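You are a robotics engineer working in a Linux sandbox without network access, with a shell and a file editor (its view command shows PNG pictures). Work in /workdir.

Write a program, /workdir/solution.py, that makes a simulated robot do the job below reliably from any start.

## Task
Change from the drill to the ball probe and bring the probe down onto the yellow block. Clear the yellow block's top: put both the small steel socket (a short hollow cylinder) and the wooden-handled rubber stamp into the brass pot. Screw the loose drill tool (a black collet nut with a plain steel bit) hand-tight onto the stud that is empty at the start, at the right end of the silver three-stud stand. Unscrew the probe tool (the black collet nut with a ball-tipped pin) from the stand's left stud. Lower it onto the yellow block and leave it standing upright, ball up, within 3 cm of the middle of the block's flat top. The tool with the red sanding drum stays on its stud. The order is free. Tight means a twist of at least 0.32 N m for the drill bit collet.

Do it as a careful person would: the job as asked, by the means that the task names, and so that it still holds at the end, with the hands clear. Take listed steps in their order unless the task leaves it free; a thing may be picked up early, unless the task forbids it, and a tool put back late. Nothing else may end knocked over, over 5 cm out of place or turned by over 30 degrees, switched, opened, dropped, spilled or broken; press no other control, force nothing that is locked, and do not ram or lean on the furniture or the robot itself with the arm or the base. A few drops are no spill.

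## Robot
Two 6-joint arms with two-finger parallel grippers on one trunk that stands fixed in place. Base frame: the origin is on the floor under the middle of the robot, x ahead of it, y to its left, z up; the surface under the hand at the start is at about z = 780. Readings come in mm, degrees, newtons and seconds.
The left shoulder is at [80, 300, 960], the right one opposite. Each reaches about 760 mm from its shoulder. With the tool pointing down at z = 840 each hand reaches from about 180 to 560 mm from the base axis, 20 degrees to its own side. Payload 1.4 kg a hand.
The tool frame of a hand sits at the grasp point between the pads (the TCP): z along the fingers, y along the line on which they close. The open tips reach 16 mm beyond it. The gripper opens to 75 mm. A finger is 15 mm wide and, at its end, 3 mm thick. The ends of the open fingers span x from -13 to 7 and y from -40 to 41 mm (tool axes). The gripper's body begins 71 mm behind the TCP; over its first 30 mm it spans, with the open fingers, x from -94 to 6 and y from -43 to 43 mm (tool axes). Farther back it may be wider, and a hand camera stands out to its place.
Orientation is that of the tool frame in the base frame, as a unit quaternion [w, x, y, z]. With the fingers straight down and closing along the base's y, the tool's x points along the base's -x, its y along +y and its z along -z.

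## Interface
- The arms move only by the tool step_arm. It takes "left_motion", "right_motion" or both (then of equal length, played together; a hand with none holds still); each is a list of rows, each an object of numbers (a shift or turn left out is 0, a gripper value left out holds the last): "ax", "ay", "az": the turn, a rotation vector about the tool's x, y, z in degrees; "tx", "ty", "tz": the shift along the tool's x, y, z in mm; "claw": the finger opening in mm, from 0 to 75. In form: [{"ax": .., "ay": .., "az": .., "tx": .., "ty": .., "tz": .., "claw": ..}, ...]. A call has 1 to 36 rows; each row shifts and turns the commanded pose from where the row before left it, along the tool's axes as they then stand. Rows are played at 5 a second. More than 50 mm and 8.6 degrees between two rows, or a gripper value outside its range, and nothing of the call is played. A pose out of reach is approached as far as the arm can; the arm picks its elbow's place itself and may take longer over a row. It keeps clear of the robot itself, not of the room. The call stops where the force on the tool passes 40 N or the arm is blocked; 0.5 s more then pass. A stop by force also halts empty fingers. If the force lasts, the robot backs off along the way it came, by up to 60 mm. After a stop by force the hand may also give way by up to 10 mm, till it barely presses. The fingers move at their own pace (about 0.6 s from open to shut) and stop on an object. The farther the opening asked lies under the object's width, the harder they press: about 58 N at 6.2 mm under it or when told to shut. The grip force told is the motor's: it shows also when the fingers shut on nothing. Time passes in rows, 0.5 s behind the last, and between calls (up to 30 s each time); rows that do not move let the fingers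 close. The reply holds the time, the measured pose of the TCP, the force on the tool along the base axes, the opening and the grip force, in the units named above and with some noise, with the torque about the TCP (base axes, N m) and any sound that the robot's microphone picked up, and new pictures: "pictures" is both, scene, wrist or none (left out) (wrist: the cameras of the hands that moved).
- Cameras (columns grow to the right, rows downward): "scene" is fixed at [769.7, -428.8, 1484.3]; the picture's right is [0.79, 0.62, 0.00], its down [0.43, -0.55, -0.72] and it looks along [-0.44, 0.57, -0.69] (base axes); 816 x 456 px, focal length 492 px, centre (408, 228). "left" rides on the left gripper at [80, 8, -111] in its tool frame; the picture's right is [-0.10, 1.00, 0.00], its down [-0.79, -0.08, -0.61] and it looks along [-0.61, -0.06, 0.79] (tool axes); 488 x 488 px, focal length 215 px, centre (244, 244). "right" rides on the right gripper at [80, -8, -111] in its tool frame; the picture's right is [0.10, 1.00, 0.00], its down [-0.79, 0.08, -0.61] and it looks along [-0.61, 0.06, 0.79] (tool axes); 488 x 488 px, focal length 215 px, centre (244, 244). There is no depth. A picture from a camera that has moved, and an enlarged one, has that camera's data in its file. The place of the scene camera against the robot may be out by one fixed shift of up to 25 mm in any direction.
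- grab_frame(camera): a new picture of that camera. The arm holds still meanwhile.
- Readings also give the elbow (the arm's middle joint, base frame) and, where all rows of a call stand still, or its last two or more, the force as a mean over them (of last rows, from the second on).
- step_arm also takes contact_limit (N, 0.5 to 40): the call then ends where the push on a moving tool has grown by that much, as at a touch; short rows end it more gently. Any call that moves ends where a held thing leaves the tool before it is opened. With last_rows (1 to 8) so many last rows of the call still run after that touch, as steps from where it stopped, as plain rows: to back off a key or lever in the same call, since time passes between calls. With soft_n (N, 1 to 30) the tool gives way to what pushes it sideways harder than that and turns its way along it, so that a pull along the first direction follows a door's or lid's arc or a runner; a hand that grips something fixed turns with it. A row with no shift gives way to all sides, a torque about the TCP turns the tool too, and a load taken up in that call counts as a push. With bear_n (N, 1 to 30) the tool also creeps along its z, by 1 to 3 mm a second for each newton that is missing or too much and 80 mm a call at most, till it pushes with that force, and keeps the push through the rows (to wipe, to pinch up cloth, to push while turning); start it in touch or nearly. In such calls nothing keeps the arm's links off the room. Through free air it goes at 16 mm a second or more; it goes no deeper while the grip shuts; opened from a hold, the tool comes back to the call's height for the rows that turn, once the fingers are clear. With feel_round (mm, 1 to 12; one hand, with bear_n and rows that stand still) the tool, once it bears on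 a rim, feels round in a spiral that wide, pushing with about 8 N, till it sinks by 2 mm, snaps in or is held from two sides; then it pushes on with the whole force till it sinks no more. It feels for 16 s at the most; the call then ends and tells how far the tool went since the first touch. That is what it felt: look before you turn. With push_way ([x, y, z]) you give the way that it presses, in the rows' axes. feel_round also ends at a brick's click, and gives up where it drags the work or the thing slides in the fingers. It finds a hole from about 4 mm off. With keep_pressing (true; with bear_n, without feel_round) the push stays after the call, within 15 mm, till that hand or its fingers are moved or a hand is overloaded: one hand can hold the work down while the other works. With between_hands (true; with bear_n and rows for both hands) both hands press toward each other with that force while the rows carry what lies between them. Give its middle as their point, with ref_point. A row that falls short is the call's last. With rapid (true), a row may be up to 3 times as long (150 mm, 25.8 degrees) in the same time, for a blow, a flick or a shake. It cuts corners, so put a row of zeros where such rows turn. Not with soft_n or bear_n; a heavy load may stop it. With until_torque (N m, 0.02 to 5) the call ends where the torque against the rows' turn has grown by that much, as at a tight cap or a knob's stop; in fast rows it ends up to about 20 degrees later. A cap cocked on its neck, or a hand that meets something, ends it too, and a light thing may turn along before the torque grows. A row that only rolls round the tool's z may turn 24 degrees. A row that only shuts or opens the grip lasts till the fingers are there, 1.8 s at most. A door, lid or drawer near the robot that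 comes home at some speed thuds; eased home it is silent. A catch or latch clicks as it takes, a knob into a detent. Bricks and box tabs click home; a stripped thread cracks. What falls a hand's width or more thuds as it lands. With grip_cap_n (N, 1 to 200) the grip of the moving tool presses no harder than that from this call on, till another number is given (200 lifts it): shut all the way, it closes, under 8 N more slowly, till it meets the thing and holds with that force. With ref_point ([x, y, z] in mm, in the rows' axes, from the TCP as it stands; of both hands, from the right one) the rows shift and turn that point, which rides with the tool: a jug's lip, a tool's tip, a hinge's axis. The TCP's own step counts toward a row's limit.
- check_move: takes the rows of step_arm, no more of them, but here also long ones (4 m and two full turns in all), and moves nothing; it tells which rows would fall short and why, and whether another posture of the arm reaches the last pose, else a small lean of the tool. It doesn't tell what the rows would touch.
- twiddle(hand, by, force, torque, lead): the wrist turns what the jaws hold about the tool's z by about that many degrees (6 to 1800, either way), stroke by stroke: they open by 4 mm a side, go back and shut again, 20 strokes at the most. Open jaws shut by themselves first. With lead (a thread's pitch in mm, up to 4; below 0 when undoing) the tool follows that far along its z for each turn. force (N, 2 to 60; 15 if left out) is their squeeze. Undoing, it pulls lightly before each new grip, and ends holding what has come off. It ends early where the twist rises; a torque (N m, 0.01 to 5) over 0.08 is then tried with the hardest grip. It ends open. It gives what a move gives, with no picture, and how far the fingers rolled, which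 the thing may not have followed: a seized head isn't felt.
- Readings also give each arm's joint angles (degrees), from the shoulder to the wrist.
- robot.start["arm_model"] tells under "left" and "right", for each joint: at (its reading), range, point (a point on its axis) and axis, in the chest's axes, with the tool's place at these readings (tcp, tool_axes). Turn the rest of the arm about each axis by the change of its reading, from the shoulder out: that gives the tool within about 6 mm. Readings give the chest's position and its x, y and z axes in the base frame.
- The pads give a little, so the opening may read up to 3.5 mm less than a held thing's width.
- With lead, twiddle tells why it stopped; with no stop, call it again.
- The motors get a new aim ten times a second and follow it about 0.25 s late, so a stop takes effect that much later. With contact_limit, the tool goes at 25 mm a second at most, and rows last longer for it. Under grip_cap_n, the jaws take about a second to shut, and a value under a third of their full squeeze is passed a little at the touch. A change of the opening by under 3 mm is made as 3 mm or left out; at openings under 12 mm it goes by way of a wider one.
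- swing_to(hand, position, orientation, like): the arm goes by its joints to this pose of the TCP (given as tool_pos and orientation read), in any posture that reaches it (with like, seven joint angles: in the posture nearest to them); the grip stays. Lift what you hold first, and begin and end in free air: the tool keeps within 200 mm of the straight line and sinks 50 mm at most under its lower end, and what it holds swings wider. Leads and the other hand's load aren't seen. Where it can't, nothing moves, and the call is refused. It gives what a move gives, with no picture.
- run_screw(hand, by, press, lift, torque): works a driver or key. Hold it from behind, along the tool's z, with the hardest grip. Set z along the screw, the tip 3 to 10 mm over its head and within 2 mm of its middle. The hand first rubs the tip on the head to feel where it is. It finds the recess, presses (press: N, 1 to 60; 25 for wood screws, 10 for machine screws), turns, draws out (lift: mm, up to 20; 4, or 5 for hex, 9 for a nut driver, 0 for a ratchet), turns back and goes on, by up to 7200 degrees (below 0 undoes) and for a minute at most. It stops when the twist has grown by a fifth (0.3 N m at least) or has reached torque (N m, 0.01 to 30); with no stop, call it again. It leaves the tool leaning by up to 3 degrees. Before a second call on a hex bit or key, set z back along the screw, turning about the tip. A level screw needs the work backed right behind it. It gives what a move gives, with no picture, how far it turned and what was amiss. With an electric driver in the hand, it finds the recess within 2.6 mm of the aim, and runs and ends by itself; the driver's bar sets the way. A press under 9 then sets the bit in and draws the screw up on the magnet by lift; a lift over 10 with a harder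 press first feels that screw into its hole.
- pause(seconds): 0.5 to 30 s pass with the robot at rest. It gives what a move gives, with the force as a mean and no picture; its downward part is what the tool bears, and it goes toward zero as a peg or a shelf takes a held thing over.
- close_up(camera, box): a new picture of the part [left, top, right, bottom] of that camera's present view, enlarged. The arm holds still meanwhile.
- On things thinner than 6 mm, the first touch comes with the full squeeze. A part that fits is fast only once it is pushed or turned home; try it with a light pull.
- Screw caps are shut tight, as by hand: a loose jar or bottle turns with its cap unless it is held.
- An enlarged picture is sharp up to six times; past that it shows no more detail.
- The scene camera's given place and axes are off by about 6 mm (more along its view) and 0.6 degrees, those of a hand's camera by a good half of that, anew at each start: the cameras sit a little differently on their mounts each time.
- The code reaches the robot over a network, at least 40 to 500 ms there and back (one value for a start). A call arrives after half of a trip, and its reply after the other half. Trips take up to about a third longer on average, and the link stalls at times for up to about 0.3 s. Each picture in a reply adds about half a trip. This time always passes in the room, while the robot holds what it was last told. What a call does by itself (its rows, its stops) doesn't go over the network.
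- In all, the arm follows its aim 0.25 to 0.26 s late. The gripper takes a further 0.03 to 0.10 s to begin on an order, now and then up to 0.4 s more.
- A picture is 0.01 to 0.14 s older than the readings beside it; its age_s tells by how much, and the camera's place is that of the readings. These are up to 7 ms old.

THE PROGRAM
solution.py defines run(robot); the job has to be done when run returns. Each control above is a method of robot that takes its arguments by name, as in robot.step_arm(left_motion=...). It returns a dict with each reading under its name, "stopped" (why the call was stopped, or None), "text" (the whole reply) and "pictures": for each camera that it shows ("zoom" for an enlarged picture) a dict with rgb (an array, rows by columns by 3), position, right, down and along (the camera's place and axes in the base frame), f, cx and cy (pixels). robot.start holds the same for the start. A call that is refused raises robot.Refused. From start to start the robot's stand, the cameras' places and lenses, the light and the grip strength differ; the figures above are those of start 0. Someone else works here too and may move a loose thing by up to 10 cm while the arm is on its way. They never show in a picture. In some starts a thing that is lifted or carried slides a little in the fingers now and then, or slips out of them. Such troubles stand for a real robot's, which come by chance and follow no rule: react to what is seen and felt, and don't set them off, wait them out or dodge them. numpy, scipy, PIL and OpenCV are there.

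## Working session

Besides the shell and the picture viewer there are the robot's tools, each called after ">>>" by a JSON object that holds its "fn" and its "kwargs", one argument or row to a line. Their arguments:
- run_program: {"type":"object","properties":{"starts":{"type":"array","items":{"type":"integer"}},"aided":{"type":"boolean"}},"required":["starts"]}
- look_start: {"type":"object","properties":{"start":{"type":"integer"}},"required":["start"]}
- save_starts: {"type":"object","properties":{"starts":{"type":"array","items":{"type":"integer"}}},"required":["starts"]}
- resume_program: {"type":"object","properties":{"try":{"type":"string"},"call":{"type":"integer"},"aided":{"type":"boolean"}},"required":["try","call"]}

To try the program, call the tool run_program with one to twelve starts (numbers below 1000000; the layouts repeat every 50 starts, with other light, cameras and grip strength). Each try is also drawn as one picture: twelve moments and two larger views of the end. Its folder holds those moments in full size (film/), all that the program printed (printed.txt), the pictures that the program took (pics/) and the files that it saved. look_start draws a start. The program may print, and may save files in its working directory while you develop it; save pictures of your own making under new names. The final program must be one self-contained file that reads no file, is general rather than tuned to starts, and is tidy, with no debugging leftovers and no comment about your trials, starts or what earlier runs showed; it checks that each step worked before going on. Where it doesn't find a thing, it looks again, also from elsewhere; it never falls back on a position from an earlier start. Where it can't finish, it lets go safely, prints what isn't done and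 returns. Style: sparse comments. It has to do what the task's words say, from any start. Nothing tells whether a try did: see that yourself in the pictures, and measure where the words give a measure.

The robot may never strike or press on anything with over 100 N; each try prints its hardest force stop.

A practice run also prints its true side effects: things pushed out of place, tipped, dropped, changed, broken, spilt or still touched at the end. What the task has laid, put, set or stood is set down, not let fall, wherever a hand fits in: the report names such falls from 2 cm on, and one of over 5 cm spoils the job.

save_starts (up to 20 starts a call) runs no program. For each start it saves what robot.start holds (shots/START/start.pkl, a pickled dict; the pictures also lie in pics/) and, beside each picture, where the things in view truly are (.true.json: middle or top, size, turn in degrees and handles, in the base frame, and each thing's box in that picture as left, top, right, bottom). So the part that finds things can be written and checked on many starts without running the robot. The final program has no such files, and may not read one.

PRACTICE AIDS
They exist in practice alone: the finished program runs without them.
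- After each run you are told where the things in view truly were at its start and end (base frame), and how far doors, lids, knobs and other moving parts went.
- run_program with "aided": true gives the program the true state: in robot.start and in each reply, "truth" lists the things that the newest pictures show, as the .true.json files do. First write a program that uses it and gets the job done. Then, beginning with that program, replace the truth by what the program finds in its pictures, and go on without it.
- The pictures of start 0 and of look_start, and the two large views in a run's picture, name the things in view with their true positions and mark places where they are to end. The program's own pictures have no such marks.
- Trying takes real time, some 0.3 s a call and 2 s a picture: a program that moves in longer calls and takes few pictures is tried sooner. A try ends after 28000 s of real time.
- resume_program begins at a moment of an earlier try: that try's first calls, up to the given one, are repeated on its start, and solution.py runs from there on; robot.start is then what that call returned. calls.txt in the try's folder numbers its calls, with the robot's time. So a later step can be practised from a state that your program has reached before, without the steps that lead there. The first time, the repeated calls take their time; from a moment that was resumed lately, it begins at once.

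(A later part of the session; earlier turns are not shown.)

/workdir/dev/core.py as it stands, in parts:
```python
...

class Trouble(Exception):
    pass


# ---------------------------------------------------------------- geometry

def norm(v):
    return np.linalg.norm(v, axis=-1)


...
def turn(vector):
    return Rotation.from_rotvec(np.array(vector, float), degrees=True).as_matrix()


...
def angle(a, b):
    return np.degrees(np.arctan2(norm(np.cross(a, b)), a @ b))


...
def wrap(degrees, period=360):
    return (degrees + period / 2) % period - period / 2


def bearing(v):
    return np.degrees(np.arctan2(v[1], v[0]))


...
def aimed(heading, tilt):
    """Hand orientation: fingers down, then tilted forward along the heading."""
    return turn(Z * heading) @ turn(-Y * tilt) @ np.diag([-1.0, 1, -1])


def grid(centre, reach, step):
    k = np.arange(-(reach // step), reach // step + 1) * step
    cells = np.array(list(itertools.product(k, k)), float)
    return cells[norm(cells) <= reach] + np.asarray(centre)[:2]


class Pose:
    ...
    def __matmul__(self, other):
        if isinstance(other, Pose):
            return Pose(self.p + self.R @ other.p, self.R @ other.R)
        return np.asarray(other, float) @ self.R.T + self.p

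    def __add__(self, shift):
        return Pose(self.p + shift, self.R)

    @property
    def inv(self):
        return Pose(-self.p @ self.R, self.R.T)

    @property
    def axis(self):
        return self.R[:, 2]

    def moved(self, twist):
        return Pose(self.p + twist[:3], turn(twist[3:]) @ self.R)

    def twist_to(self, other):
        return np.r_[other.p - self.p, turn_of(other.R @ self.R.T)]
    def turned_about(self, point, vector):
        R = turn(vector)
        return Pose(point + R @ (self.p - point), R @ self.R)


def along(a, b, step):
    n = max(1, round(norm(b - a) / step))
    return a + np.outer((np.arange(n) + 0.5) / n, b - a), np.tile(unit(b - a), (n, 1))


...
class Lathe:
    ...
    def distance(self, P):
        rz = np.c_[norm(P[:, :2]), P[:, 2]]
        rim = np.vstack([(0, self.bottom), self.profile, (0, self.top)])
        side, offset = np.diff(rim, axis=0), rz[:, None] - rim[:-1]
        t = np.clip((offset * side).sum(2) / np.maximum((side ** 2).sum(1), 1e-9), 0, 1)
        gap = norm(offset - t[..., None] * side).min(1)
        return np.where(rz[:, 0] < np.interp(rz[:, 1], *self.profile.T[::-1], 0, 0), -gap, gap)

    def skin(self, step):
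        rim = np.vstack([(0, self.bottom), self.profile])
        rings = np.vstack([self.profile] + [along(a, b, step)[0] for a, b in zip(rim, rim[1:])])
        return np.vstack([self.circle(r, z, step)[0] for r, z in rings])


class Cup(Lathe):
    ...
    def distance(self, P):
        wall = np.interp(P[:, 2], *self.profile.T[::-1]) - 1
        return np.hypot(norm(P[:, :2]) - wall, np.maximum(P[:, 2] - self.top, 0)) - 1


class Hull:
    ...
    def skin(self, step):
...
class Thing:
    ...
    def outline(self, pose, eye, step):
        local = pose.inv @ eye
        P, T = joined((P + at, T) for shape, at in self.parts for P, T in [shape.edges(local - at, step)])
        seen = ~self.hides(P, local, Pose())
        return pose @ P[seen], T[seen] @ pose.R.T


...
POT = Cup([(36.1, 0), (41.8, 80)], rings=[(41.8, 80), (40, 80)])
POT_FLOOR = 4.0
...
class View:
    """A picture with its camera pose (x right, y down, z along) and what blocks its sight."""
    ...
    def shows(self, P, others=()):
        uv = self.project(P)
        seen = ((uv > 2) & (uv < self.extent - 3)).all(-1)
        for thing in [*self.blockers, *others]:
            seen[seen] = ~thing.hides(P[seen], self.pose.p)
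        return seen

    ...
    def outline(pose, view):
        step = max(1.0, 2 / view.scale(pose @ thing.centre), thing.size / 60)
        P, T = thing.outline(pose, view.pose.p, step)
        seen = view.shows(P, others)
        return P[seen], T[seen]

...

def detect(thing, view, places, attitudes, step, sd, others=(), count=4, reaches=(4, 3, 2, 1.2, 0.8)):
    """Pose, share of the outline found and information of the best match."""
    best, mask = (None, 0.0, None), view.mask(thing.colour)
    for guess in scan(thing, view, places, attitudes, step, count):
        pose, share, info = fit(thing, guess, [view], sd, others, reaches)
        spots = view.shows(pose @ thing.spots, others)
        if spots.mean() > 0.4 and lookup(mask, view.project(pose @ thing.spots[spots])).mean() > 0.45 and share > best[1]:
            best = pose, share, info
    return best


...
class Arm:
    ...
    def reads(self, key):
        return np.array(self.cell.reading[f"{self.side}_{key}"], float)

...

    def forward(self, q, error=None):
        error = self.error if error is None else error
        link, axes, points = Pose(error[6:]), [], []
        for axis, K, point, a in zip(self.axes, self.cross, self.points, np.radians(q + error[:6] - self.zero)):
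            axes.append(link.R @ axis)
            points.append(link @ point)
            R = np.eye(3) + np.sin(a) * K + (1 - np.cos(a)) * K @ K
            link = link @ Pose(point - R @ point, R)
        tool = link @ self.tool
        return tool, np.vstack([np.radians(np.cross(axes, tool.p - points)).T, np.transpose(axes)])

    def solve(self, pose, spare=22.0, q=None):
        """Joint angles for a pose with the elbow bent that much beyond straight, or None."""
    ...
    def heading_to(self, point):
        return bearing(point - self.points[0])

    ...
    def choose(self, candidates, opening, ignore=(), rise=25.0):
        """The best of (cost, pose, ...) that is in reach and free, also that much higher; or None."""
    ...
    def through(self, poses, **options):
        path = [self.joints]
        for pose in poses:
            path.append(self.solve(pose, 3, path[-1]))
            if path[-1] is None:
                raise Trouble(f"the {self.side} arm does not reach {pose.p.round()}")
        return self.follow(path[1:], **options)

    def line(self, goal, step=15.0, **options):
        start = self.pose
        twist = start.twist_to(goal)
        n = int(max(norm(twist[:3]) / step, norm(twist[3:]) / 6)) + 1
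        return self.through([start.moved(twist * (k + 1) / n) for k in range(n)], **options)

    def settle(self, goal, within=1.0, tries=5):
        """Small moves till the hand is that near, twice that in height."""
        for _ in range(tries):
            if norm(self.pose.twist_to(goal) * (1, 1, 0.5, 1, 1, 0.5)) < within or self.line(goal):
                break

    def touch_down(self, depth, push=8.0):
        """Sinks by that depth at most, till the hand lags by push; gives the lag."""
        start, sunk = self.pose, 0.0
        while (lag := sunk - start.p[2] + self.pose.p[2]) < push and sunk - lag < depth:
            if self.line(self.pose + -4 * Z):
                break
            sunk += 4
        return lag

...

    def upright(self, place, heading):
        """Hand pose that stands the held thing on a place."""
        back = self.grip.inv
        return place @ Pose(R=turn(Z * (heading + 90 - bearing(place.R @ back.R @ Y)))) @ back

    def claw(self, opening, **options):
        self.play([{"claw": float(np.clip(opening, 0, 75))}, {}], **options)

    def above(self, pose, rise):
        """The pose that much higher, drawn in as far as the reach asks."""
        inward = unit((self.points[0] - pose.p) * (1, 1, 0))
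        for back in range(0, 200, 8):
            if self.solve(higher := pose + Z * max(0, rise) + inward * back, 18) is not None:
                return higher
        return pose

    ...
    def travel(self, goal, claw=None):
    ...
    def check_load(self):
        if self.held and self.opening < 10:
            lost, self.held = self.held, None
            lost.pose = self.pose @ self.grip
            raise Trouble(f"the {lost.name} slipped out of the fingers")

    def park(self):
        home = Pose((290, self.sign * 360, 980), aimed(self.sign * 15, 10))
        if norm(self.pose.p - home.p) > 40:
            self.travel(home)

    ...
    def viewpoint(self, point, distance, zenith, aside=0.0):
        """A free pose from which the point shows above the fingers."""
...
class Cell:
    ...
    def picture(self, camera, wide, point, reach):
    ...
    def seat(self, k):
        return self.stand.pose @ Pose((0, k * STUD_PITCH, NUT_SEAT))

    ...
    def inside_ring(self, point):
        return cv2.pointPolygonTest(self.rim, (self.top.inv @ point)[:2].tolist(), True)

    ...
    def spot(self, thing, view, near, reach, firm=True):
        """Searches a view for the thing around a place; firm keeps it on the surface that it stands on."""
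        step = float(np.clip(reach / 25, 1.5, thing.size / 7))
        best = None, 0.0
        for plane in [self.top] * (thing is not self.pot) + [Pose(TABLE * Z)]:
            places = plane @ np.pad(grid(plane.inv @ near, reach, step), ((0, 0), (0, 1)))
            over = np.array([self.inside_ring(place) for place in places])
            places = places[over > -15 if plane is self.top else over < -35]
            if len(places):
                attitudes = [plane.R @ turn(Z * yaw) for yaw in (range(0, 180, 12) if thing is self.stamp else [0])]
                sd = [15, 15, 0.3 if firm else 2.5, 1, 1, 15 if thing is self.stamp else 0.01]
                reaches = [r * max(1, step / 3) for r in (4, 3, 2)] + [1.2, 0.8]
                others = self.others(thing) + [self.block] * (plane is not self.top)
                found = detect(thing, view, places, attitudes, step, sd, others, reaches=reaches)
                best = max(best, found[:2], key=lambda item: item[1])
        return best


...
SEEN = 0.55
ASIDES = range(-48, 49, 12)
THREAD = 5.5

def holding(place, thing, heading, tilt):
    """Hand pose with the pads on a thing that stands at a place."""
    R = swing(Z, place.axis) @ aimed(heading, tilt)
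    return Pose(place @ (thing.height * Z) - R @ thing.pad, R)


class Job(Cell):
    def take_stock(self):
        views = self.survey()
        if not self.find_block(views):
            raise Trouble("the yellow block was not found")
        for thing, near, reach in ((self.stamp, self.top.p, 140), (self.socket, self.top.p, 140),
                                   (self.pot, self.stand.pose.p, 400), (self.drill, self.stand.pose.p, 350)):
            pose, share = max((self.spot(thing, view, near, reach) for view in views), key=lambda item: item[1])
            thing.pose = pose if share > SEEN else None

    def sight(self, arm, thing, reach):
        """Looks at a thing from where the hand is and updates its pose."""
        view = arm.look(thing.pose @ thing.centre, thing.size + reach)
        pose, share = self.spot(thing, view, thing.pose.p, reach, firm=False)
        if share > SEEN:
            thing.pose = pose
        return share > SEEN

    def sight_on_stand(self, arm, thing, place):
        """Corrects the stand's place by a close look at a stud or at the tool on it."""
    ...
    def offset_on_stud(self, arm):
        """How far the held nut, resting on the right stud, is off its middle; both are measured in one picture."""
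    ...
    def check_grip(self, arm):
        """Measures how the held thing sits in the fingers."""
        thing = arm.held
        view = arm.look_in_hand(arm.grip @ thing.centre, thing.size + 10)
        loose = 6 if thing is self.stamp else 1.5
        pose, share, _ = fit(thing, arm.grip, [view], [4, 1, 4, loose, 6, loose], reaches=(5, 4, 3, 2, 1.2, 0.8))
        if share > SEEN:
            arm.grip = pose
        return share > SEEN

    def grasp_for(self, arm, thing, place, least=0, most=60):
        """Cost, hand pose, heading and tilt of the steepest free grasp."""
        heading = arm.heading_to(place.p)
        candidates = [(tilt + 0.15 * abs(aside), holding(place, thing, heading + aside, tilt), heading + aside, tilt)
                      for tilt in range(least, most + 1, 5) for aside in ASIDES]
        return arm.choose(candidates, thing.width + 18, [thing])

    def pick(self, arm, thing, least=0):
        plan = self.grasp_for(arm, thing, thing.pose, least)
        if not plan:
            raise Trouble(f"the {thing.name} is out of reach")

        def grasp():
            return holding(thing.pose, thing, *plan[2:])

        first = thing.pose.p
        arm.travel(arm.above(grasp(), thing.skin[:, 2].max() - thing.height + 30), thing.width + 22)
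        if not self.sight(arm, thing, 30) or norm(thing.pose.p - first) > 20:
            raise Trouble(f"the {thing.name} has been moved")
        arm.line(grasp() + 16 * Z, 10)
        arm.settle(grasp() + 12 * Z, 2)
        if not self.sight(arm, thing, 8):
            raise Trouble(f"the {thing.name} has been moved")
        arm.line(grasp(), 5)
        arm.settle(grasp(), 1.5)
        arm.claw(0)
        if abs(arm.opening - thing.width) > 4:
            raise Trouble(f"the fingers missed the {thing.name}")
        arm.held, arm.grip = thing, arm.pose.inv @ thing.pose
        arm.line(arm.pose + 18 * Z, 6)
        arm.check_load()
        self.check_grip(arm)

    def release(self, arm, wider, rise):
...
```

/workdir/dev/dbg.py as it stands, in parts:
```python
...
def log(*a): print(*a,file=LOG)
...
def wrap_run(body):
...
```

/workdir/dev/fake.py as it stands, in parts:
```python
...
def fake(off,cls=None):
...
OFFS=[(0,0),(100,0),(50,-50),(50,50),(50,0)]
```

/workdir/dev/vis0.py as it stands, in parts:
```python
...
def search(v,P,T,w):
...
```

```bash
cd /workdir; python3 - <<'E'
s=open('src/c_arm.py').read()
a=s.index('    def touch_down'); b=s.index('    def upright')
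s=s[:a]+'''    def feel(self, way, most, first=4.0):
        """Moves up or down by that way, or till the hand lags by most behind its command; gives way made and lag."""
        start, sign, asked, made = self.pose.p[2], np.sign(way), 0.0, 0.0
        while asked - made < most and made < abs(way):
            step = 4.0 if asked else first
            stopped = self.line(self.pose + sign * step * Z, 5)
            asked, made = asked + step, sign * (self.pose.p[2] - start)
            if stopped:
                return made, 0.0
        return made, asked - made

    def ease(self, lag):
        """Takes a push away without lifting the hand."""
        if lag > 2:
            self.line(self.pose + (lag - 1) * Z, lead=False)

'''+s[b:]
s=s.replace('''    def forward(self''','''    @property
    def heading(self):
        return wrap(bearing(self.pose.R @ Y) - 90)

    def forward(self''')
open('src/c_arm.py','w').write(s)
s=open('src/b_vision.py').read()
s=s.replace('''        spots = view.shows(pose @ thing.spots, others)
''','''        share *= min(1, view.shows(thing.outline(pose, view.pose.p, thing.size / 15)[0], others).mean() / shown)
        spots = view.shows(pose @ thing.spots, others)
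''').replace("count=4, reaches=(4, 3, 2, 1.2, 0.8)):","count=4, reaches=(4, 3, 2, 1.2, 0.8), shown=0.4):")
open('src/b_vision.py','w').write(s)
s=open('src/d_cell.py').read()
s=s.replace("sd, others, reaches=reaches)","sd, others, reaches=reaches, shown=0.7)")
open('src/d_cell.py','w').write(s)

s=open('src/e_job.py').read()
a=s.index('    def pick(')
s=s[:a]+'''    def search(self, arm, thing):
        """Looks for a thing that is not where it was, with every camera if need be."""
        near = thing.pose.p if thing.pose else self.top.p if thing in (self.socket, self.stamp) else self.seat(-2).p
        other, thing.pose = self.left if arm is self.right else self.right, None

        def views():
            yield arm.look(near, 170), 140
            arm.line(arm.above(arm.pose, 960 - arm.pose.p[2]))
            for aside in 0, 30 * arm.sign:
                arm.travel(arm.viewpoint(near, 280, 38, aside))
                yield arm.look(near, 200), 200
            arm.park()
            other.travel(other.viewpoint(near, 330, 45))
            view = other.look(near, 260)
            other.park()
            yield view, 300
            yield View(self.picture("scene", self.scene, near, 250)), 400

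        for view, reach in views():
            pose, share = self.spot(thing, view, near, reach)
            if share > SEEN:
                thing.pose = pose
                return
        raise Trouble(f"the {thing.name} was not found")

    def pick(self, arm, thing, least=0, most=60):
        """Grips and lifts a thing, with the hand tilted within those bounds."""
        plan = self.grasp_for(arm, thing, thing.pose, least, most)
        if not plan:
            raise Trouble(f"the {thing.name} is out of reach")

        def grasp():
            return holding(thing.pose, thing, *plan[2:])

        def look(reach):
            before = thing.pose.p
            if not self.sight(arm, thing, reach):
                self.search(arm, thing)
            elif norm(thing.pose.p - before) < 20:
                return
            raise Moved(f"the {thing.name} was not where it had been")

        arm.travel(arm.above(grasp(), thing.skin[:, 2].max() - thing.height + 30), thing.width + 22)
        look(30)
        arm.line(grasp() + 16 * Z, 10)
        arm.settle(grasp() + 12 * Z, 2, 3)
        look(10)
        arm.line(grasp(), 5)
        arm.settle(grasp(), 1.5)
        arm.claw(0)
        if abs(arm.opening - thing.width) > 4:
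            arm.claw(thing.width + 22)
            raise Trouble(f"the fingers missed the {thing.name}")
        arm.held, arm.grip = thing, arm.pose.inv @ thing.pose
        arm.line(arm.pose + 18 * Z, 6)
        self.check_grip(arm)

    def release(self, arm, wider, rise):
        thing, arm.held = arm.held, None
        thing.pose = arm.pose @ arm.grip
        arm.claw(arm.opening + wider)
        arm.through([arm.pose + 8 * Z, *(arm.above(arm.pose, up) for up in np.arange(16, rise, 12))])

    def set_down(self, arm, place):
        """Stands the held thing on a place and sees that it stands there."""
        thing, natural = arm.held, arm.heading_to(place.p)

        def plan():
            candidates = []
            for aside, lean in itertools.product(ASIDES, (0, 5, 10)):
                pose = arm.upright(place, natural + aside)
                candidates.append((0.15 * abs(aside) + 4 * lean, pose.turned_about(place.p, -lean * pose.R @ Y) + lean / 4 * Z))
            if not (best := arm.choose(candidates, thing.width + 14)):
                raise Trouble(f"the {thing.name} cannot be set down at {place.p.round()}")
            return best[1]

        arm.travel(plan() + 24 * Z)
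        self.check_grip(arm)
        goal = plan()
        arm.line(goal + 12 * Z, 6)
        arm.settle(goal + 8 * Z, 2.5, 3)
        arm.ease(arm.feel(-20, 7)[1])
        arm.check_load()
        self.release(arm, 16, thing.skin[:, 2].max() - thing.height + 30)
        if not self.sight(arm, thing, 15):
            self.search(arm, thing)

    # ------------------------------------------------------------ threads

    def sweep(self, arm, thing, seat):
        """The rising headings of the longest free stroke around a seat."""
        natural = arm.heading_to(seat.p)
        runs = [[]]
        for heading in natural + np.arange(-104, 105, 8):
            if arm.choose([(0, arm.upright(seat, heading))], thing.width + 14, [thing], 32):
                runs[-1].append(heading)
            else:
                runs.append([])
        run = max(runs, key=len)
        if len(run) < 6:
            raise Trouble(f"there is no room to turn the {thing.name}")
        return sorted(sorted(run, key=lambda heading: abs(heading - natural))[:16])

    def stroke(self, arm, seat, headings, **options):
        """Turns the hand around a seat from where it is to the last heading."""
        sense = np.sign(headings[-1] - headings[0])
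        ahead = [heading for heading in headings if sense * (heading - arm.heading) > 3]
        return arm.through([arm.upright(seat, heading) for heading in ahead or headings[-1:]], **options)

    def regrip(self, arm, thing, seat, headings):
        arm.claw(thing.width + 16)
        self.stroke(arm, seat, headings[::-1])
        arm.settle(arm.upright(seat, headings[0]), 1.5, 3)
        arm.claw(0)
        if abs(arm.opening - thing.width) > 4:
            raise Trouble(f"the fingers missed the {thing.name} on its stud")

    def comes_off(self, arm, pressed=0.0):
        """Pulls lightly at the gripped nut and tells whether it comes along."""
        risen, lag = arm.feel(9, 16 + pressed, 11 + pressed)
        if risen < 9:
            arm.line(arm.pose + (pressed - lag - risen) * Z)
        return risen >= 9

    def start_thread(self, arm, headings):
        """Sets the nut on the right stud and turns it till it holds against a pull."""
        def over(height):
            return arm.upright(self.seat(-1) + height * Z, headings[0])

        arm.travel(over(32))
        arm.settle(over(24), 2.5, 3)
        self.check_grip(arm)
        self.sight_on_stand(arm, self.stud, self.seat(-1))
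        for _ in range(8):
            arm.line(over(THREAD + 5), 5)
            arm.settle(over(THREAD + 3), 1.2, 4)
            lag = arm.feel(-10, 6)[1]
            arm.check_load()
            for _ in range(3):
                offset = self.offset_on_stud(arm)
                if norm(offset) < 1.2 or norm(offset) > 5:
                    break
                arm.line(arm.pose + -offset)
            if norm(offset) < 2:
                self.stroke(arm, self.seat(-1) + THREAD * Z, headings[:11])
                if not self.comes_off(arm, lag):
                    return arm.ease(lag)
            else:
                arm.line(arm.pose + (lag + 6) * Z)
        raise Trouble("the nut did not catch the thread")

    def tighten(self, arm):
        """Turns on in small steps till the twist, the joints' friction included, is well over what is asked."""
        twists = [0.0]
        while len(twists) < 16 and min(twists[-2:]) < TIGHT:
            arm.through([arm.pose.turned_about(arm.pose @ arm.grip.p, -2.5 * Z)])
            twists.append(arm.reads("moment")[2])
        return min(twists[-2:]) >= TIGHT

    def mount_drill(self):
        arm, drill = self.right, self.drill
        if not self.threaded:
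            if arm.held is not drill:
                if not drill.pose:
                    self.search(arm, drill)
                self.pick(arm, drill, 20)
            self.start_thread(arm, self.sweep(arm, drill, self.seat(-1))[::-1])
            self.threaded, arm.held, drill.pose = True, None, self.seat(-1)
        headings, height = self.sweep(arm, drill, self.seat(-1))[::-1], THREAD
        for _ in range(36):
            stopped = self.stroke(arm, self.seat(-1) + height * Z, headings, until_torque=0.25)
            height = max(0, height - PITCH * (headings[0] - arm.heading) / 360)
            self.regrip(arm, drill, self.seat(-1) + height * Z, headings)
            if stopped and self.tighten(arm):
                arm.claw(drill.width + 18)
                arm.line(arm.above(arm.pose, 85))
                return
        raise Trouble("the drill tool did not come tight")

    def unscrew_probe(self, arm, tilt):
        probe = self.probe
        arm.grip = holding(Pose(), probe, 0, tilt).inv
        headings = self.sweep(arm, probe, self.seat(1))

        def over(height):
            return arm.upright(self.seat(1) + height * Z, headings[0])

        arm.travel(arm.above(over(0), 90), probe.width + 22)
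        self.sight_on_stand(arm, probe, self.seat(1))
        arm.line(over(14), 10)
        self.sight_on_stand(arm, probe, self.seat(1))
        arm.line(over(0), 5)
        arm.settle(over(0), 1.5)
        arm.claw(0)
        height, probe.pose = 0.0, self.seat(1)
        for _ in range(36):
            self.stroke(arm, self.seat(1) + height * Z, headings)
            height = min(THREAD, height + PITCH * (headings[-1] - headings[0]) / 360)
            if self.comes_off(arm):
                arm.held, self.unscrewed = probe, True
                return self.check_grip(arm)
            self.regrip(arm, probe, self.seat(1) + height * Z, headings)
        raise Trouble("the probe tool did not come off")

    def move_probe(self):
        arm, probe = self.left, self.probe
        if arm.held is not probe:
            if not (plan := self.grasp_for(arm, probe, self.top, 20)):
                raise Trouble("there is no room for the probe tool on the block")
            if not self.unscrewed:
                self.unscrew_probe(arm, plan[3])
            else:
                self.pick(arm, probe, plan[3])
        self.set_down(arm, self.top)
        if norm(probe.pose.p - self.top.p) > 15:
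            raise Trouble("the probe tool stands off the block's middle")

    # ------------------------------------------------------------ the pot

    def pass_over(self, thing, least, most):
        """The left hand moves a thing along the block to where the right hand gets at it."""
        places = [self.top @ Pose((*xy, 0)) for xy in grid((0, 0), 140, 12)]
        places = [place for place in places if self.inside_ring(place.p) > thing.skin[thing.skin[:, 2] < 5][:, :2].max() - 8
                  and self.left.gap(place.p + np.outer((10, 30), Z), [thing, self.block]) > min(thing.size, 30) + 5]
        for place in sorted(places, key=lambda place: norm(place.p - self.right.points[0]))[:30]:
            if self.grasp_for(self.right, thing, place, least, most):
                if self.left.held is thing:
                    return self.set_down(self.left, place)
                for tilt in range(20, 61, 5):
                    if all(self.grasp_for(self.left, thing, pose, tilt, tilt) for pose in (place, thing.pose)):
                        self.right.park()
                        self.pick(self.left, thing, tilt, tilt)
                        return self.set_down(self.left, place)
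        raise Trouble(f"the {thing.name} cannot be passed to the right hand")

    def socket_release(self, arm):
        """The hand pose that has the socket lowest in the pot and near its far wall."""
        load, natural = arm.grip @ self.socket.skin, arm.heading_to(self.pot.pose.p)
        body = np.vstack([load, arm.body(self.socket.width + 4)])
        for drop in range(0, 60, 3):
            candidates = []
            for tilt, aside, out in itertools.product(range(20, 66, 3), (-12, 0, 12), range(8, 25, 4)):
                R = aimed(natural + aside, tilt)
                spot = self.pot.pose @ (turn(Z * (natural + aside)) @ (out * X))
                pose = Pose(spot - (load @ R.T).mean(0) * (1, 1, 0) + (POT_FLOOR + drop - (load @ R.T)[:, 2].min()) * Z, R)
                gap = self.pot.distance(pose @ body[body[:, 2] > -65])
                if gap > 3.5:
                    candidates.append((-gap - 0.2 * out, pose))
            if best := arm.choose(candidates, self.socket.width + 4, [self.pot], 60):
                return best[1]
        raise Trouble("the pot is out of reach")

    def stamp_release(self, arm):
        """The hand pose that stands the stamp in the pot, clear of the socket as far as that goes."""
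        natural, candidates = arm.heading_to(self.pot.pose.p), []
        for aside, lean, shift in itertools.product(range(-36, 37, 6), (0, 4, 8), (-4, 0, 4)):
            pose = arm.upright(self.pot.pose + POT_FLOOR * Z, natural + aside)
            pose = pose.turned_about(self.pot.pose.p, -lean * pose.R @ Y)
            pose = pose + shift * (pose @ arm.grip).R @ X
            overlap = max(0, 1 - self.socket.distance(pose @ arm.grip @ self.stamp.skin)) if self.socket in self.potted else 0
            candidates.append((0.1 * abs(aside) + 2 * lean + 0.3 * abs(shift) + 2 * overlap, pose))
        if not (best := arm.choose(candidates, self.stamp.width + 10, [self.socket], 95)):
            raise Trouble("the pot is out of reach")
        return best[1]

    def put_in_pot(self, thing):
        arm, pot = self.right, self.pot
        if not pot.pose:
            self.search(arm, pot)
        if arm.held is not thing:
            if not thing.pose:
                self.search(arm, thing)
            natural = arm.heading_to(pot.pose.p)
            least = next((tilt for tilt in range(20, 60, 5) if arm.solve(holding(pot.pose + 100 * Z, thing, natural, tilt), 19) is not None), 60)
            least, most = (least, 60) if thing is self.stamp else (least - 10, 55)
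            if self.left.held is thing or not self.grasp_for(arm, thing, thing.pose, least, most):
                self.pass_over(thing, least, most)
            self.left.park()
            self.pick(arm, thing, least, most)
        release = self.stamp_release if thing is self.stamp else self.socket_release

        def over_rim(pose, gap):
            return arm.above(pose, pot.pose.p[2] + POT.top + gap - (pose @ arm.grip @ thing.skin)[:, 2].min())

        arm.travel(over_rim(release(arm), 30))
        before = pot.pose.p
        if not self.sight(arm, pot, 25):
            self.search(arm, pot)
        if norm(pot.pose.p - before) > 20:
            raise Moved("the pot was not where it had been")
        self.check_grip(arm)
        goal = release(arm)
        arm.line(over_rim(goal, 8), 8)
        arm.settle(over_rim(goal, 4), 1.5)
        self.sight(arm, pot, 8)
        goal = release(arm)
        arm.settle(over_rim(goal, 2), 1.2)
        if thing is self.stamp:
            arm.line(goal + 38 * Z, 6)
            arm.ease(arm.feel(-48, 8)[1])
        else:
            arm.line(goal + 6 * Z, 6)
            arm.settle(goal, 1.5, 3)
        arm.check_load()
        self.release(arm, 10 if thing is self.stamp else 5, 110)
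        self.potted.append(thing)
        arm.look(pot.pose @ pot.centre, 70)


def run(robot):
    job = Job(robot)
    job.take_stock()
    steps = {"screw the drill tool onto the right stud": job.mount_drill,
             "put the socket into the pot": lambda: job.put_in_pot(job.socket),
             "put the stamp into the pot": lambda: job.put_in_pot(job.stamp),
             "stand the probe tool on the block": job.move_probe}
    for name, step in steps.items():
        for _ in range(4):
            try:
                step()
                break
            except Trouble as trouble:
                print(name, trouble)
        for arm in job.arms:
            if not arm.held and (arm is job.left or "stamp" in name):
                arm.park()
'''
s=s.replace("THREAD = 5.5","THREAD, PITCH = 5.5, 1.5\nTIGHT = 0.62")
s=s.replace('''class Job(Cell):
''','''class Job(Cell):
    def __init__(self, robot):
        super().__init__(robot)
        self.threaded, self.unscrewed, self.potted = False, False, []

''')
s=s.replace('''        thing = arm.held
        view = arm.look_in_hand''','''        arm.check_load()
        thing = arm.held
        view = arm.look_in_hand''')
open('src/e_job.py','w').write(s)
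s=open('src/a_geom.py').read()
s=s.replace('''class Trouble(Exception):
    pass
''','''class Trouble(Exception):
    pass


class Moved(Trouble):
    pass
''')
open('src/a_geom.py','w').write(s)
E
dev/build.sh
cat >> dev/dbg.py <<'E'
def trace(cls,name):
    f=getattr(cls,name)
    def g(self,*a,**k):
        log(f'X> {name}',*[x.name for x in a if isinstance(x,Thing)],*[x for x in a if isinstance(x,(int,float))]); t=time.process_time()
        try: r=f(self,*a,**k)
        except Trouble as e: log(f'X! {name}: {e}'); raise
        if name in ('comes_off','tighten','offset_on_stud','check_grip','feel'): log('X<',name,np.array(r,float) if r is not None else None)
        if name.endswith('_release'):
            arm=a[0]; log('X<',name,r.p-self.pot.pose.p,'tilt %.0f'%angle(r.axis,-Z),'low %.0f'%((r@arm.grip@arm.held.skin)[:,2].min()-784),'%.1fs'%(time.process_time()-t))
        return r
    setattr(cls,name,g)
for n in 'mount_drill put_in_pot move_probe pick set_down search pass_over start_thread unscrew_probe comes_off tighten offset_on_stud socket_release stamp_release release'.split():
    if hasattr(core.Job,n): trace(core.Job,n)
trace(core.Arm,'feel')
E
cat > solution.py <<'E'
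import sys; sys.path.insert(0,'/workdir/dev')
from dbg import *
import core
run=wrap_run(core.run)
E
cp solution.py dev/sol_dev.py
cat > dev/p.py <<'E'
from fake import *
for off in OFFS:
    c=fake(off,Job); c.drill.pose=c.seat(-1); a=c.right; t0=time.time(); print(off)
    for thing in (c.socket,c.stamp):
        natural = a.heading_to(c.pot.pose.p)
        least = next((tilt for tilt in range(20, 60, 5) if a.solve(holding(c.pot.pose + 100 * Z, thing, natural, tilt), 19) is not None), 60)
        least, most = (least, 60) if thing is c.stamp else (least - 10, 55)
        plan=c.grasp_for(a,thing,thing.pose,least,most); print(' ',thing.name,least,'direct',plan and plan[2:])
        if not plan:
            c.right.park=lambda:0
            c.pick=lambda arm,t,l,m: print('    left tilt',l)
            c.set_down=lambda arm,p: setattr(thing,'pose',p)
            try: c.pass_over(thing,least,most)
            except Trouble as e: print(e); continue
            plan=c.grasp_for(a,thing,thing.pose,least,most); print('    relay',c.top.inv@thing.pose.p,plan[0],plan[2:],'%.1fs'%(time.time()-t0))
        a.held,a.grip=thing,plan[1].inv@thing.pose
        try: r=(c.stamp_release if thing is c.stamp else c.socket_release)(a)
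        except Trouble as e: print(e); continue
        thing.pose=r@a.grip; print('    ',thing.pose@thing.centre-c.pot.pose.p,'tilt %.0f lean %.0f'%(angle(r.axis,-Z),angle(thing.pose.axis,Z)),'low %.0f'%((thing.pose@thing.skin)[:,2].min()-784),'%.1fs'%(time.time()-t0))
        a.held=None; c.potted.append(thing); thing.pose=Pose((*(thing.pose@thing.centre)[:2],784))
E
cd dev; python3 p.py
```

```text
(0, 0)
  socket 20 direct None
    left tilt 25
    relay [ -48. -108.    0.] 25.0 (np.float64(32.631910151344854), 25) 0.6s
     [19.5  2.2 31.3] tilt 35 lean 10 low 12 1.0s
  stamp 30 direct (np.float64(36.017919605837875), 45)
     [-3.9 -0.9 42.5] tilt 45 lean 0 low 0 1.3s
(100, 0)
  socket 40 direct None
    left tilt 45
    relay [-72. -72.  -0.] 41.8 (np.float64(43.6761830182831), 40) 0.6s
     [19.5  1.3 52.6] tilt 53 lean 13 low 33 2.9s
  stamp 55 direct None
    left tilt 50
    relay [-48. -72.  -0.] 56.8 (np.float64(42.58921181102004), 55) 3.4s
     [-3.9  1.  42.5] tilt 55 lean 0 low 0 3.7s
(50, -50)
  socket 25 direct None
    left tilt 40
    relay [-72. -72.   0.] 25.0 (np.float64(30.05285068614742), 25) 0.6s
     [19.5  0.1 37.6] tilt 38 lean 13 low 18 1.4s
  stamp 40 direct (np.float64(29.920464627429535), 45)
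     [-4.  -0.5 42.5] tilt 45 lean 0 low 0 1.8s
(50, 50)
  socket 35 direct None
    left tilt 30
    relay [ -48. -108.    0.] 40.0 (np.float64(34.010342586231694), 40) 0.5s
     [19.5  3.2 43. ] tilt 47 lean 7 low 24 1.8s
  stamp 45 direct (np.float64(36.905459782732265), 60)
     [-3.9 -1.  42.5] tilt 60 lean 0 low 0 2.1s
(50, 0)
  socket 30 direct None
    left tilt 35
    relay [-72. -72.  -0.] 30.0 (np.float64(34.17660610752397), 30) 0.5s
     [17.2  9.5 40.4] tilt 41 lean 11 low 21 1.5s
  stamp 40 direct (np.float64(21.55375291070647), 55)
     [-3.4 -2.1 42.5] tilt 55 lean 0 low 0 1.9s
```

```bash
cd /workdir; ls; ls src dev runs; wc -l src/*.py; cat src/a_geom.py
```

```text
dev
pics
runs
shots
solution.py
src
start0
summ.py
dev:
__pycache__
build.sh
col.py
core.py
dbg.py
err.py
err2.py
exp_screw.py
fake.py
fing.py
fing2.py
fr.py
geo.py
kin.py
lib0.py
line.npy
mont.py
p.py
replay.py
sol_dev.py
st48.pkl
vis0.py

runs:
002_start1
004_start0
005_start4
005_start9
006_start1
007_start0
007_start1
008_start1
009_start0
010_start1
011_start1
012_start1
013_start1
014_start1

src:
a_geom.py
b_vision.py
c_arm.py
d_cell.py
e_job.py
  273 src/a_geom.py
  204 src/b_vision.py
  270 src/c_arm.py
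  170 src/d_cell.py
  403 src/e_job.py
 1320 total
"""Clears the yellow block into the brass pot, mounts the drill tool and stands the probe tool on the block.

Lengths are in mm and angles in degrees. Things are found by fitting their outlines to the pictures;
the stand serves as the target on which both arms are calibrated.
"""
import itertools

import cv2
import numpy as np
from scipy.optimize import least_squares, minimize
from scipy.spatial import ConvexHull, cKDTree
from scipy.spatial.transform import Rotation

TABLE = 780.0
STRAIGHT_ELBOW = 14.0
X, Y, Z = np.eye(3)


class Trouble(Exception):
    pass


class Moved(Trouble):
    pass


# ---------------------------------------------------------------- geometry

def norm(v):
    return np.linalg.norm(v, axis=-1)


def unit(v):
    return v / np.maximum(norm(v), 1e-9)[..., None]


def turn(vector):
    return Rotation.from_rotvec(np.array(vector, float), degrees=True).as_matrix()


def turn_of(R):
    return Rotation.from_matrix(R).as_rotvec(degrees=True)


def angle(a, b):
    return np.degrees(np.arctan2(norm(np.cross(a, b)), a @ b))


def swing(a, b):
    return turn(unit(np.cross(a, b)) * angle(a, b))


def wrap(degrees, period=360):
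    return (degrees + period / 2) % period - period / 2


def bearing(v):
    return np.degrees(np.arctan2(v[1], v[0]))


def square(axes):
    u, _, vt = np.linalg.svd(np.array(axes, float).T)
    return u @ vt


def aimed(heading, tilt):
    """Hand orientation: fingers down, then tilted forward along the heading."""
    return turn(Z * heading) @ turn(-Y * tilt) @ np.diag([-1.0, 1, -1])


def grid(centre, reach, step):
    k = np.arange(-(reach // step), reach // step + 1) * step
    cells = np.array(list(itertools.product(k, k)), float)
    return cells[norm(cells) <= reach] + np.asarray(centre)[:2]


class Pose:
    def __init__(self, p=(0, 0, 0), R=np.eye(3)):
        self.p, self.R = np.array(p, float), R

    def __matmul__(self, other):
        if isinstance(other, Pose):
            return Pose(self.p + self.R @ other.p, self.R @ other.R)
        return np.asarray(other, float) @ self.R.T + self.p

    def __add__(self, shift):
        return Pose(self.p + shift, self.R)

    @property
    def inv(self):
        return Pose(-self.p @ self.R, self.R.T)

    @property
    def axis(self):
        return self.R[:, 2]

    def moved(self, twist):
        return Pose(self.p + twist[:3], turn(twist[3:]) @ self.R)

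    def twist_to(self, other):
        return np.r_[other.p - self.p, turn_of(other.R @ self.R.T)]

    def turned_about(self, point, vector):
        R = turn(vector)
        return Pose(point + R @ (self.p - point), R @ self.R)


def along(a, b, step):
    n = max(1, round(norm(b - a) / step))
    return a + np.outer((np.arange(n) + 0.5) / n, b - a), np.tile(unit(b - a), (n, 1))


def joined(pieces):
    return [np.concatenate(column) for column in zip(*pieces)]


class Lathe:
    """Solid of revolution from (radius, height) pairs; rings are further circles that show as edges."""

    def __init__(self, profile, rings=()):
        self.profile, self.rings = np.array(profile, float), rings
        self.radius, self.top = self.profile.max(0)
        self.bottom = self.profile[0, 1]

    @staticmethod
    def circle(r, z, step):
        a = np.linspace(0, 2 * np.pi, max(10, int(6.3 * r / step)), endpoint=False)
        return np.c_[r * np.cos(a), r * np.sin(a), 0 * a + z], np.c_[-np.sin(a), np.cos(a), 0 * a]

    def edges(self, eye, step):
        pieces = [self.circle(r, z, step) for r, z in self.rings]
        away, azimuth = max(norm(eye[:2]), 1e-6), np.arctan2(eye[1], eye[0])
        rim = np.vstack([(0, self.bottom), self.profile, (0, self.top)])
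        for before, (r, z), after in zip(rim, rim[1:], rim[2:]):
            (r0, z0), (r1, z1) = (r, z) - before, after - (r, z)
            if r > 0.5:
                P, T = self.circle(r, z, step)
                out, up = P[:, :2] @ eye[:2] / r - r, eye[2] - z
                seen = (z0 * out > r0 * up) ^ (z1 * out > r1 * up)
                pieces.append((P[seen], T[seen]))
            if z1 > 0 and abs(cos := (r + r1 * (eye[2] - z) / z1) / away) < 1:
                for a in azimuth + np.arccos(cos) * np.array([1, -1]):
                    radial = np.array([np.cos(a), np.sin(a), 0])
                    pieces.append(along(r * radial + z * Z, (r + r1) * radial + (z + z1) * Z, step))
        return joined(pieces)

    def hides(self, P, eye):
        way = unit(eye - P)
        middle = (self.top + self.bottom) / 2 * Z - P
        size = np.hypot(self.radius, (self.top - self.bottom) / 2)
        near = norm(np.cross(middle, way)) < size
        start = np.maximum((middle * way).sum(1) - size, 0.6)[near]
        ray = P[near, None] + way[near, None] * (start[:, None] + 2 * size * np.linspace(0, 1, 40) ** 1.5)[..., None]
        heights = self.profile[:, 1] + 1e-6 * np.arange(len(self.profile))
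        hidden = np.zeros(len(P), bool)
        hidden[near] = (norm(ray[..., :2]) < np.interp(ray[..., 2], heights, self.profile[:, 0], 0, 0) - 0.02).any(1)
        return hidden

    def distance(self, P):
        rz = np.c_[norm(P[:, :2]), P[:, 2]]
        rim = np.vstack([(0, self.bottom), self.profile, (0, self.top)])
        side, offset = np.diff(rim, axis=0), rz[:, None] - rim[:-1]
        t = np.clip((offset * side).sum(2) / np.maximum((side ** 2).sum(1), 1e-9), 0, 1)
        gap = norm(offset - t[..., None] * side).min(1)
        return np.where(rz[:, 0] < np.interp(rz[:, 1], *self.profile.T[::-1], 0, 0), -gap, gap)

    def skin(self, step):
        rim = np.vstack([(0, self.bottom), self.profile])
        rings = np.vstack([self.profile] + [along(a, b, step)[0] for a, b in zip(rim, rim[1:])])
        return np.vstack([self.circle(r, z, step)[0] for r, z in rings])


class Cup(Lathe):
    """Open vessel; distances are to its wall."""

    def distance(self, P):
        wall = np.interp(P[:, 2], *self.profile.T[::-1]) - 1
        return np.hypot(norm(P[:, :2]) - wall, np.maximum(P[:, 2] - self.top, 0)) - 1


class Hull:
    """Convex solid."""

    def __init__(self, corners):
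        self.corners = np.array(corners, float)
        hull = ConvexHull(self.corners)
        self.planes, self.faces = hull.equations, hull.simplices
        self.seams = [(*np.delete(hull.simplices[i], k), i, j)
                      for i, others in enumerate(hull.neighbors) for k, j in enumerate(others) if j > i]

    def edges(self, eye, step):
        facing = self.planes @ np.r_[eye, 1] > 0
        ends = [self.corners[[a, b]] for a, b, i, j in self.seams if facing[i] != facing[j]]
        return joined(along(a, b, step) for a, b in ends if norm(b - a) > 4)

    def hides(self, P, eye):
        height = P @ self.planes[:, :3].T + self.planes[:, 3] + 0.05
        rate = (eye - P) @ self.planes[:, :3].T
        t = -height / np.where(abs(rate) < 1e-9, 1e-9, rate)
        return np.where(rate < 0, t, 0).max(1).clip(0) < np.where(rate >= 0, t, 1).min(1).clip(max=1)

    def distance(self, P):
        return (P @ self.planes[:, :3].T + self.planes[:, 3]).max(1)

    def skin(self, step):
        points = []
        for a, b, c in self.corners[self.faces]:
            n = int(max(norm(b - a), norm(c - a), norm(c - b)) / step) + 1
            points += [a + (i * (b - a) + j * (c - a)) / n for i in range(n + 1) for j in range(n + 1 - i)]
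        points = np.vstack([self.corners, points])
        return points[np.unique((points / step).round(), axis=0, return_index=True)[1]]


def box(low, high, chamfer=0.0):
    middle, half = np.add(high, low) / 2, np.subtract(high, low) / 2
    return Hull([middle + sign * (half - chamfer * (1 - keep))
                 for sign in np.array(list(itertools.product((-1, 1), repeat=3))) for keep in np.eye(3)])


class Thing:
    """Rigid set of shapes; spots are points that must show the given colour."""

    def __init__(self, name, parts, colour=None, spots=(), pose=None):
        self.name, self.pose, self.colour, self.spots = name, pose, colour, np.array(spots, float)
        self.parts = [part if isinstance(part, tuple) else (part, np.zeros(3)) for part in parts]
        self.skin = np.vstack([shape.skin(7) + at for shape, at in self.parts])
        self.centre = (self.skin.min(0) + self.skin.max(0)) / 2
        self.size = norm(self.skin - self.centre).max()

    def hides(self, P, eye, pose=None):
        back = (pose or self.pose).inv
        return np.any([shape.hides(back @ P - at, back @ eye - at) for shape, at in self.parts], axis=0)

    def distance(self, P):
        local = self.pose.inv @ P
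        local = local[norm(local - self.centre) < self.size + 40]
        return min(shape.distance(local - at).min() for shape, at in self.parts) if len(local) else 40.0

    def outline(self, pose, eye, step):
        local = pose.inv @ eye
        P, T = joined((P + at, T) for shape, at in self.parts for P, T in [shape.edges(local - at, step)])
        seen = ~self.hides(P, local, Pose())
        return pose @ P[seen], T[seen] @ pose.R.T


# ---------------------------------------------------------------- shapes of the parts and of the hand

NUT = [(18.1, 0), (20.8, 2), (20.8, 15.8), (16.9, 22)]
DRILL = Lathe(NUT + [(3, 22), (3, 72), (0, 74)])
PROBE = Lathe(NUT + [(13, 22), (13, 42), (11, 44), (2, 44), (2, 66), (4.8, 70), (3.5, 72.5), (0, 74.5)])
DRUM = Lathe(NUT + [(3, 22), (3, 45), (11, 45), (11, 73), (10, 74)])
STUD = Lathe([(14.75, 16), (14.75, 42)])
PLATE = box((-35, -135, 0), (35, 135, 16), 1.9)
STUD_PITCH, NUT_SEAT = 85.0, 36.0
POT = Cup([(36.1, 0), (41.8, 80)], rings=[(41.8, 80), (40, 80)])
POT_FLOOR = 4.0
SOCKET = Lathe([(8.9, 0), (8.9, 28)], rings=[(8.7, 28), (6.8, 28)])
HANDLE = Lathe([(8.5, 16.5), (7.2, 37), (12.4, 49), (15.5, 58), (15.8, 64.5), (13.1, 70.5), (8, 75), (2.8, 77)])
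STAMP_BASE = box((-15.3, -30.2, 0), (15.3, 30.2, 16.5), 1.5)

# Finger in the tool frame, y from its pad: the edges that the hand camera sees, and cuts (z, back x, thickness).
FINGER_EDGE = np.array([(7, 21.8, -48), (6.6, 16.9, -35.2), (5.9, 7.4, -10.3), (5.9, 2.7, 15.5), (5.5, 1.6, 16.9),
                        (4.5, 0.4, 17.2), (-5, 0.2, 17.2), (-12.5, 0, 7.4), (-25.1, 0.6, -5.2), (-46.1, 2, -29.3)])
FINGER_CUTS = [(17, -5.5, 2.5), (-10, -30, 7.5), (-35, -54, 17), (-50, -90, 23), (-71, -94, 27)]
FINGER = [[Hull([(x, side * y, z) for z, back, thick in cuts for x, y in ((6, 0), (6, thick), (back, 0), (back, thick / 2))])
           for cuts in zip(FINGER_CUTS, FINGER_CUTS[1:])] for side in (1, -1)]
PALM = [box((-94, -43, -101), (7, 43, -61)), box((-76, -32, -190), (-12, 32, -101))]
BOOM = [box((-12, -14, -122), (70, 14, -106)), box((66, -24, -136), (102, 24, -98))]


def hand_parts(opening):
    fingers = [(piece, side * opening / 2 * Y) for side, pieces in zip((1, -1), FINGER) for piece in pieces]
    return fingers + [(piece, np.zeros(3)) for piece in PALM]
```

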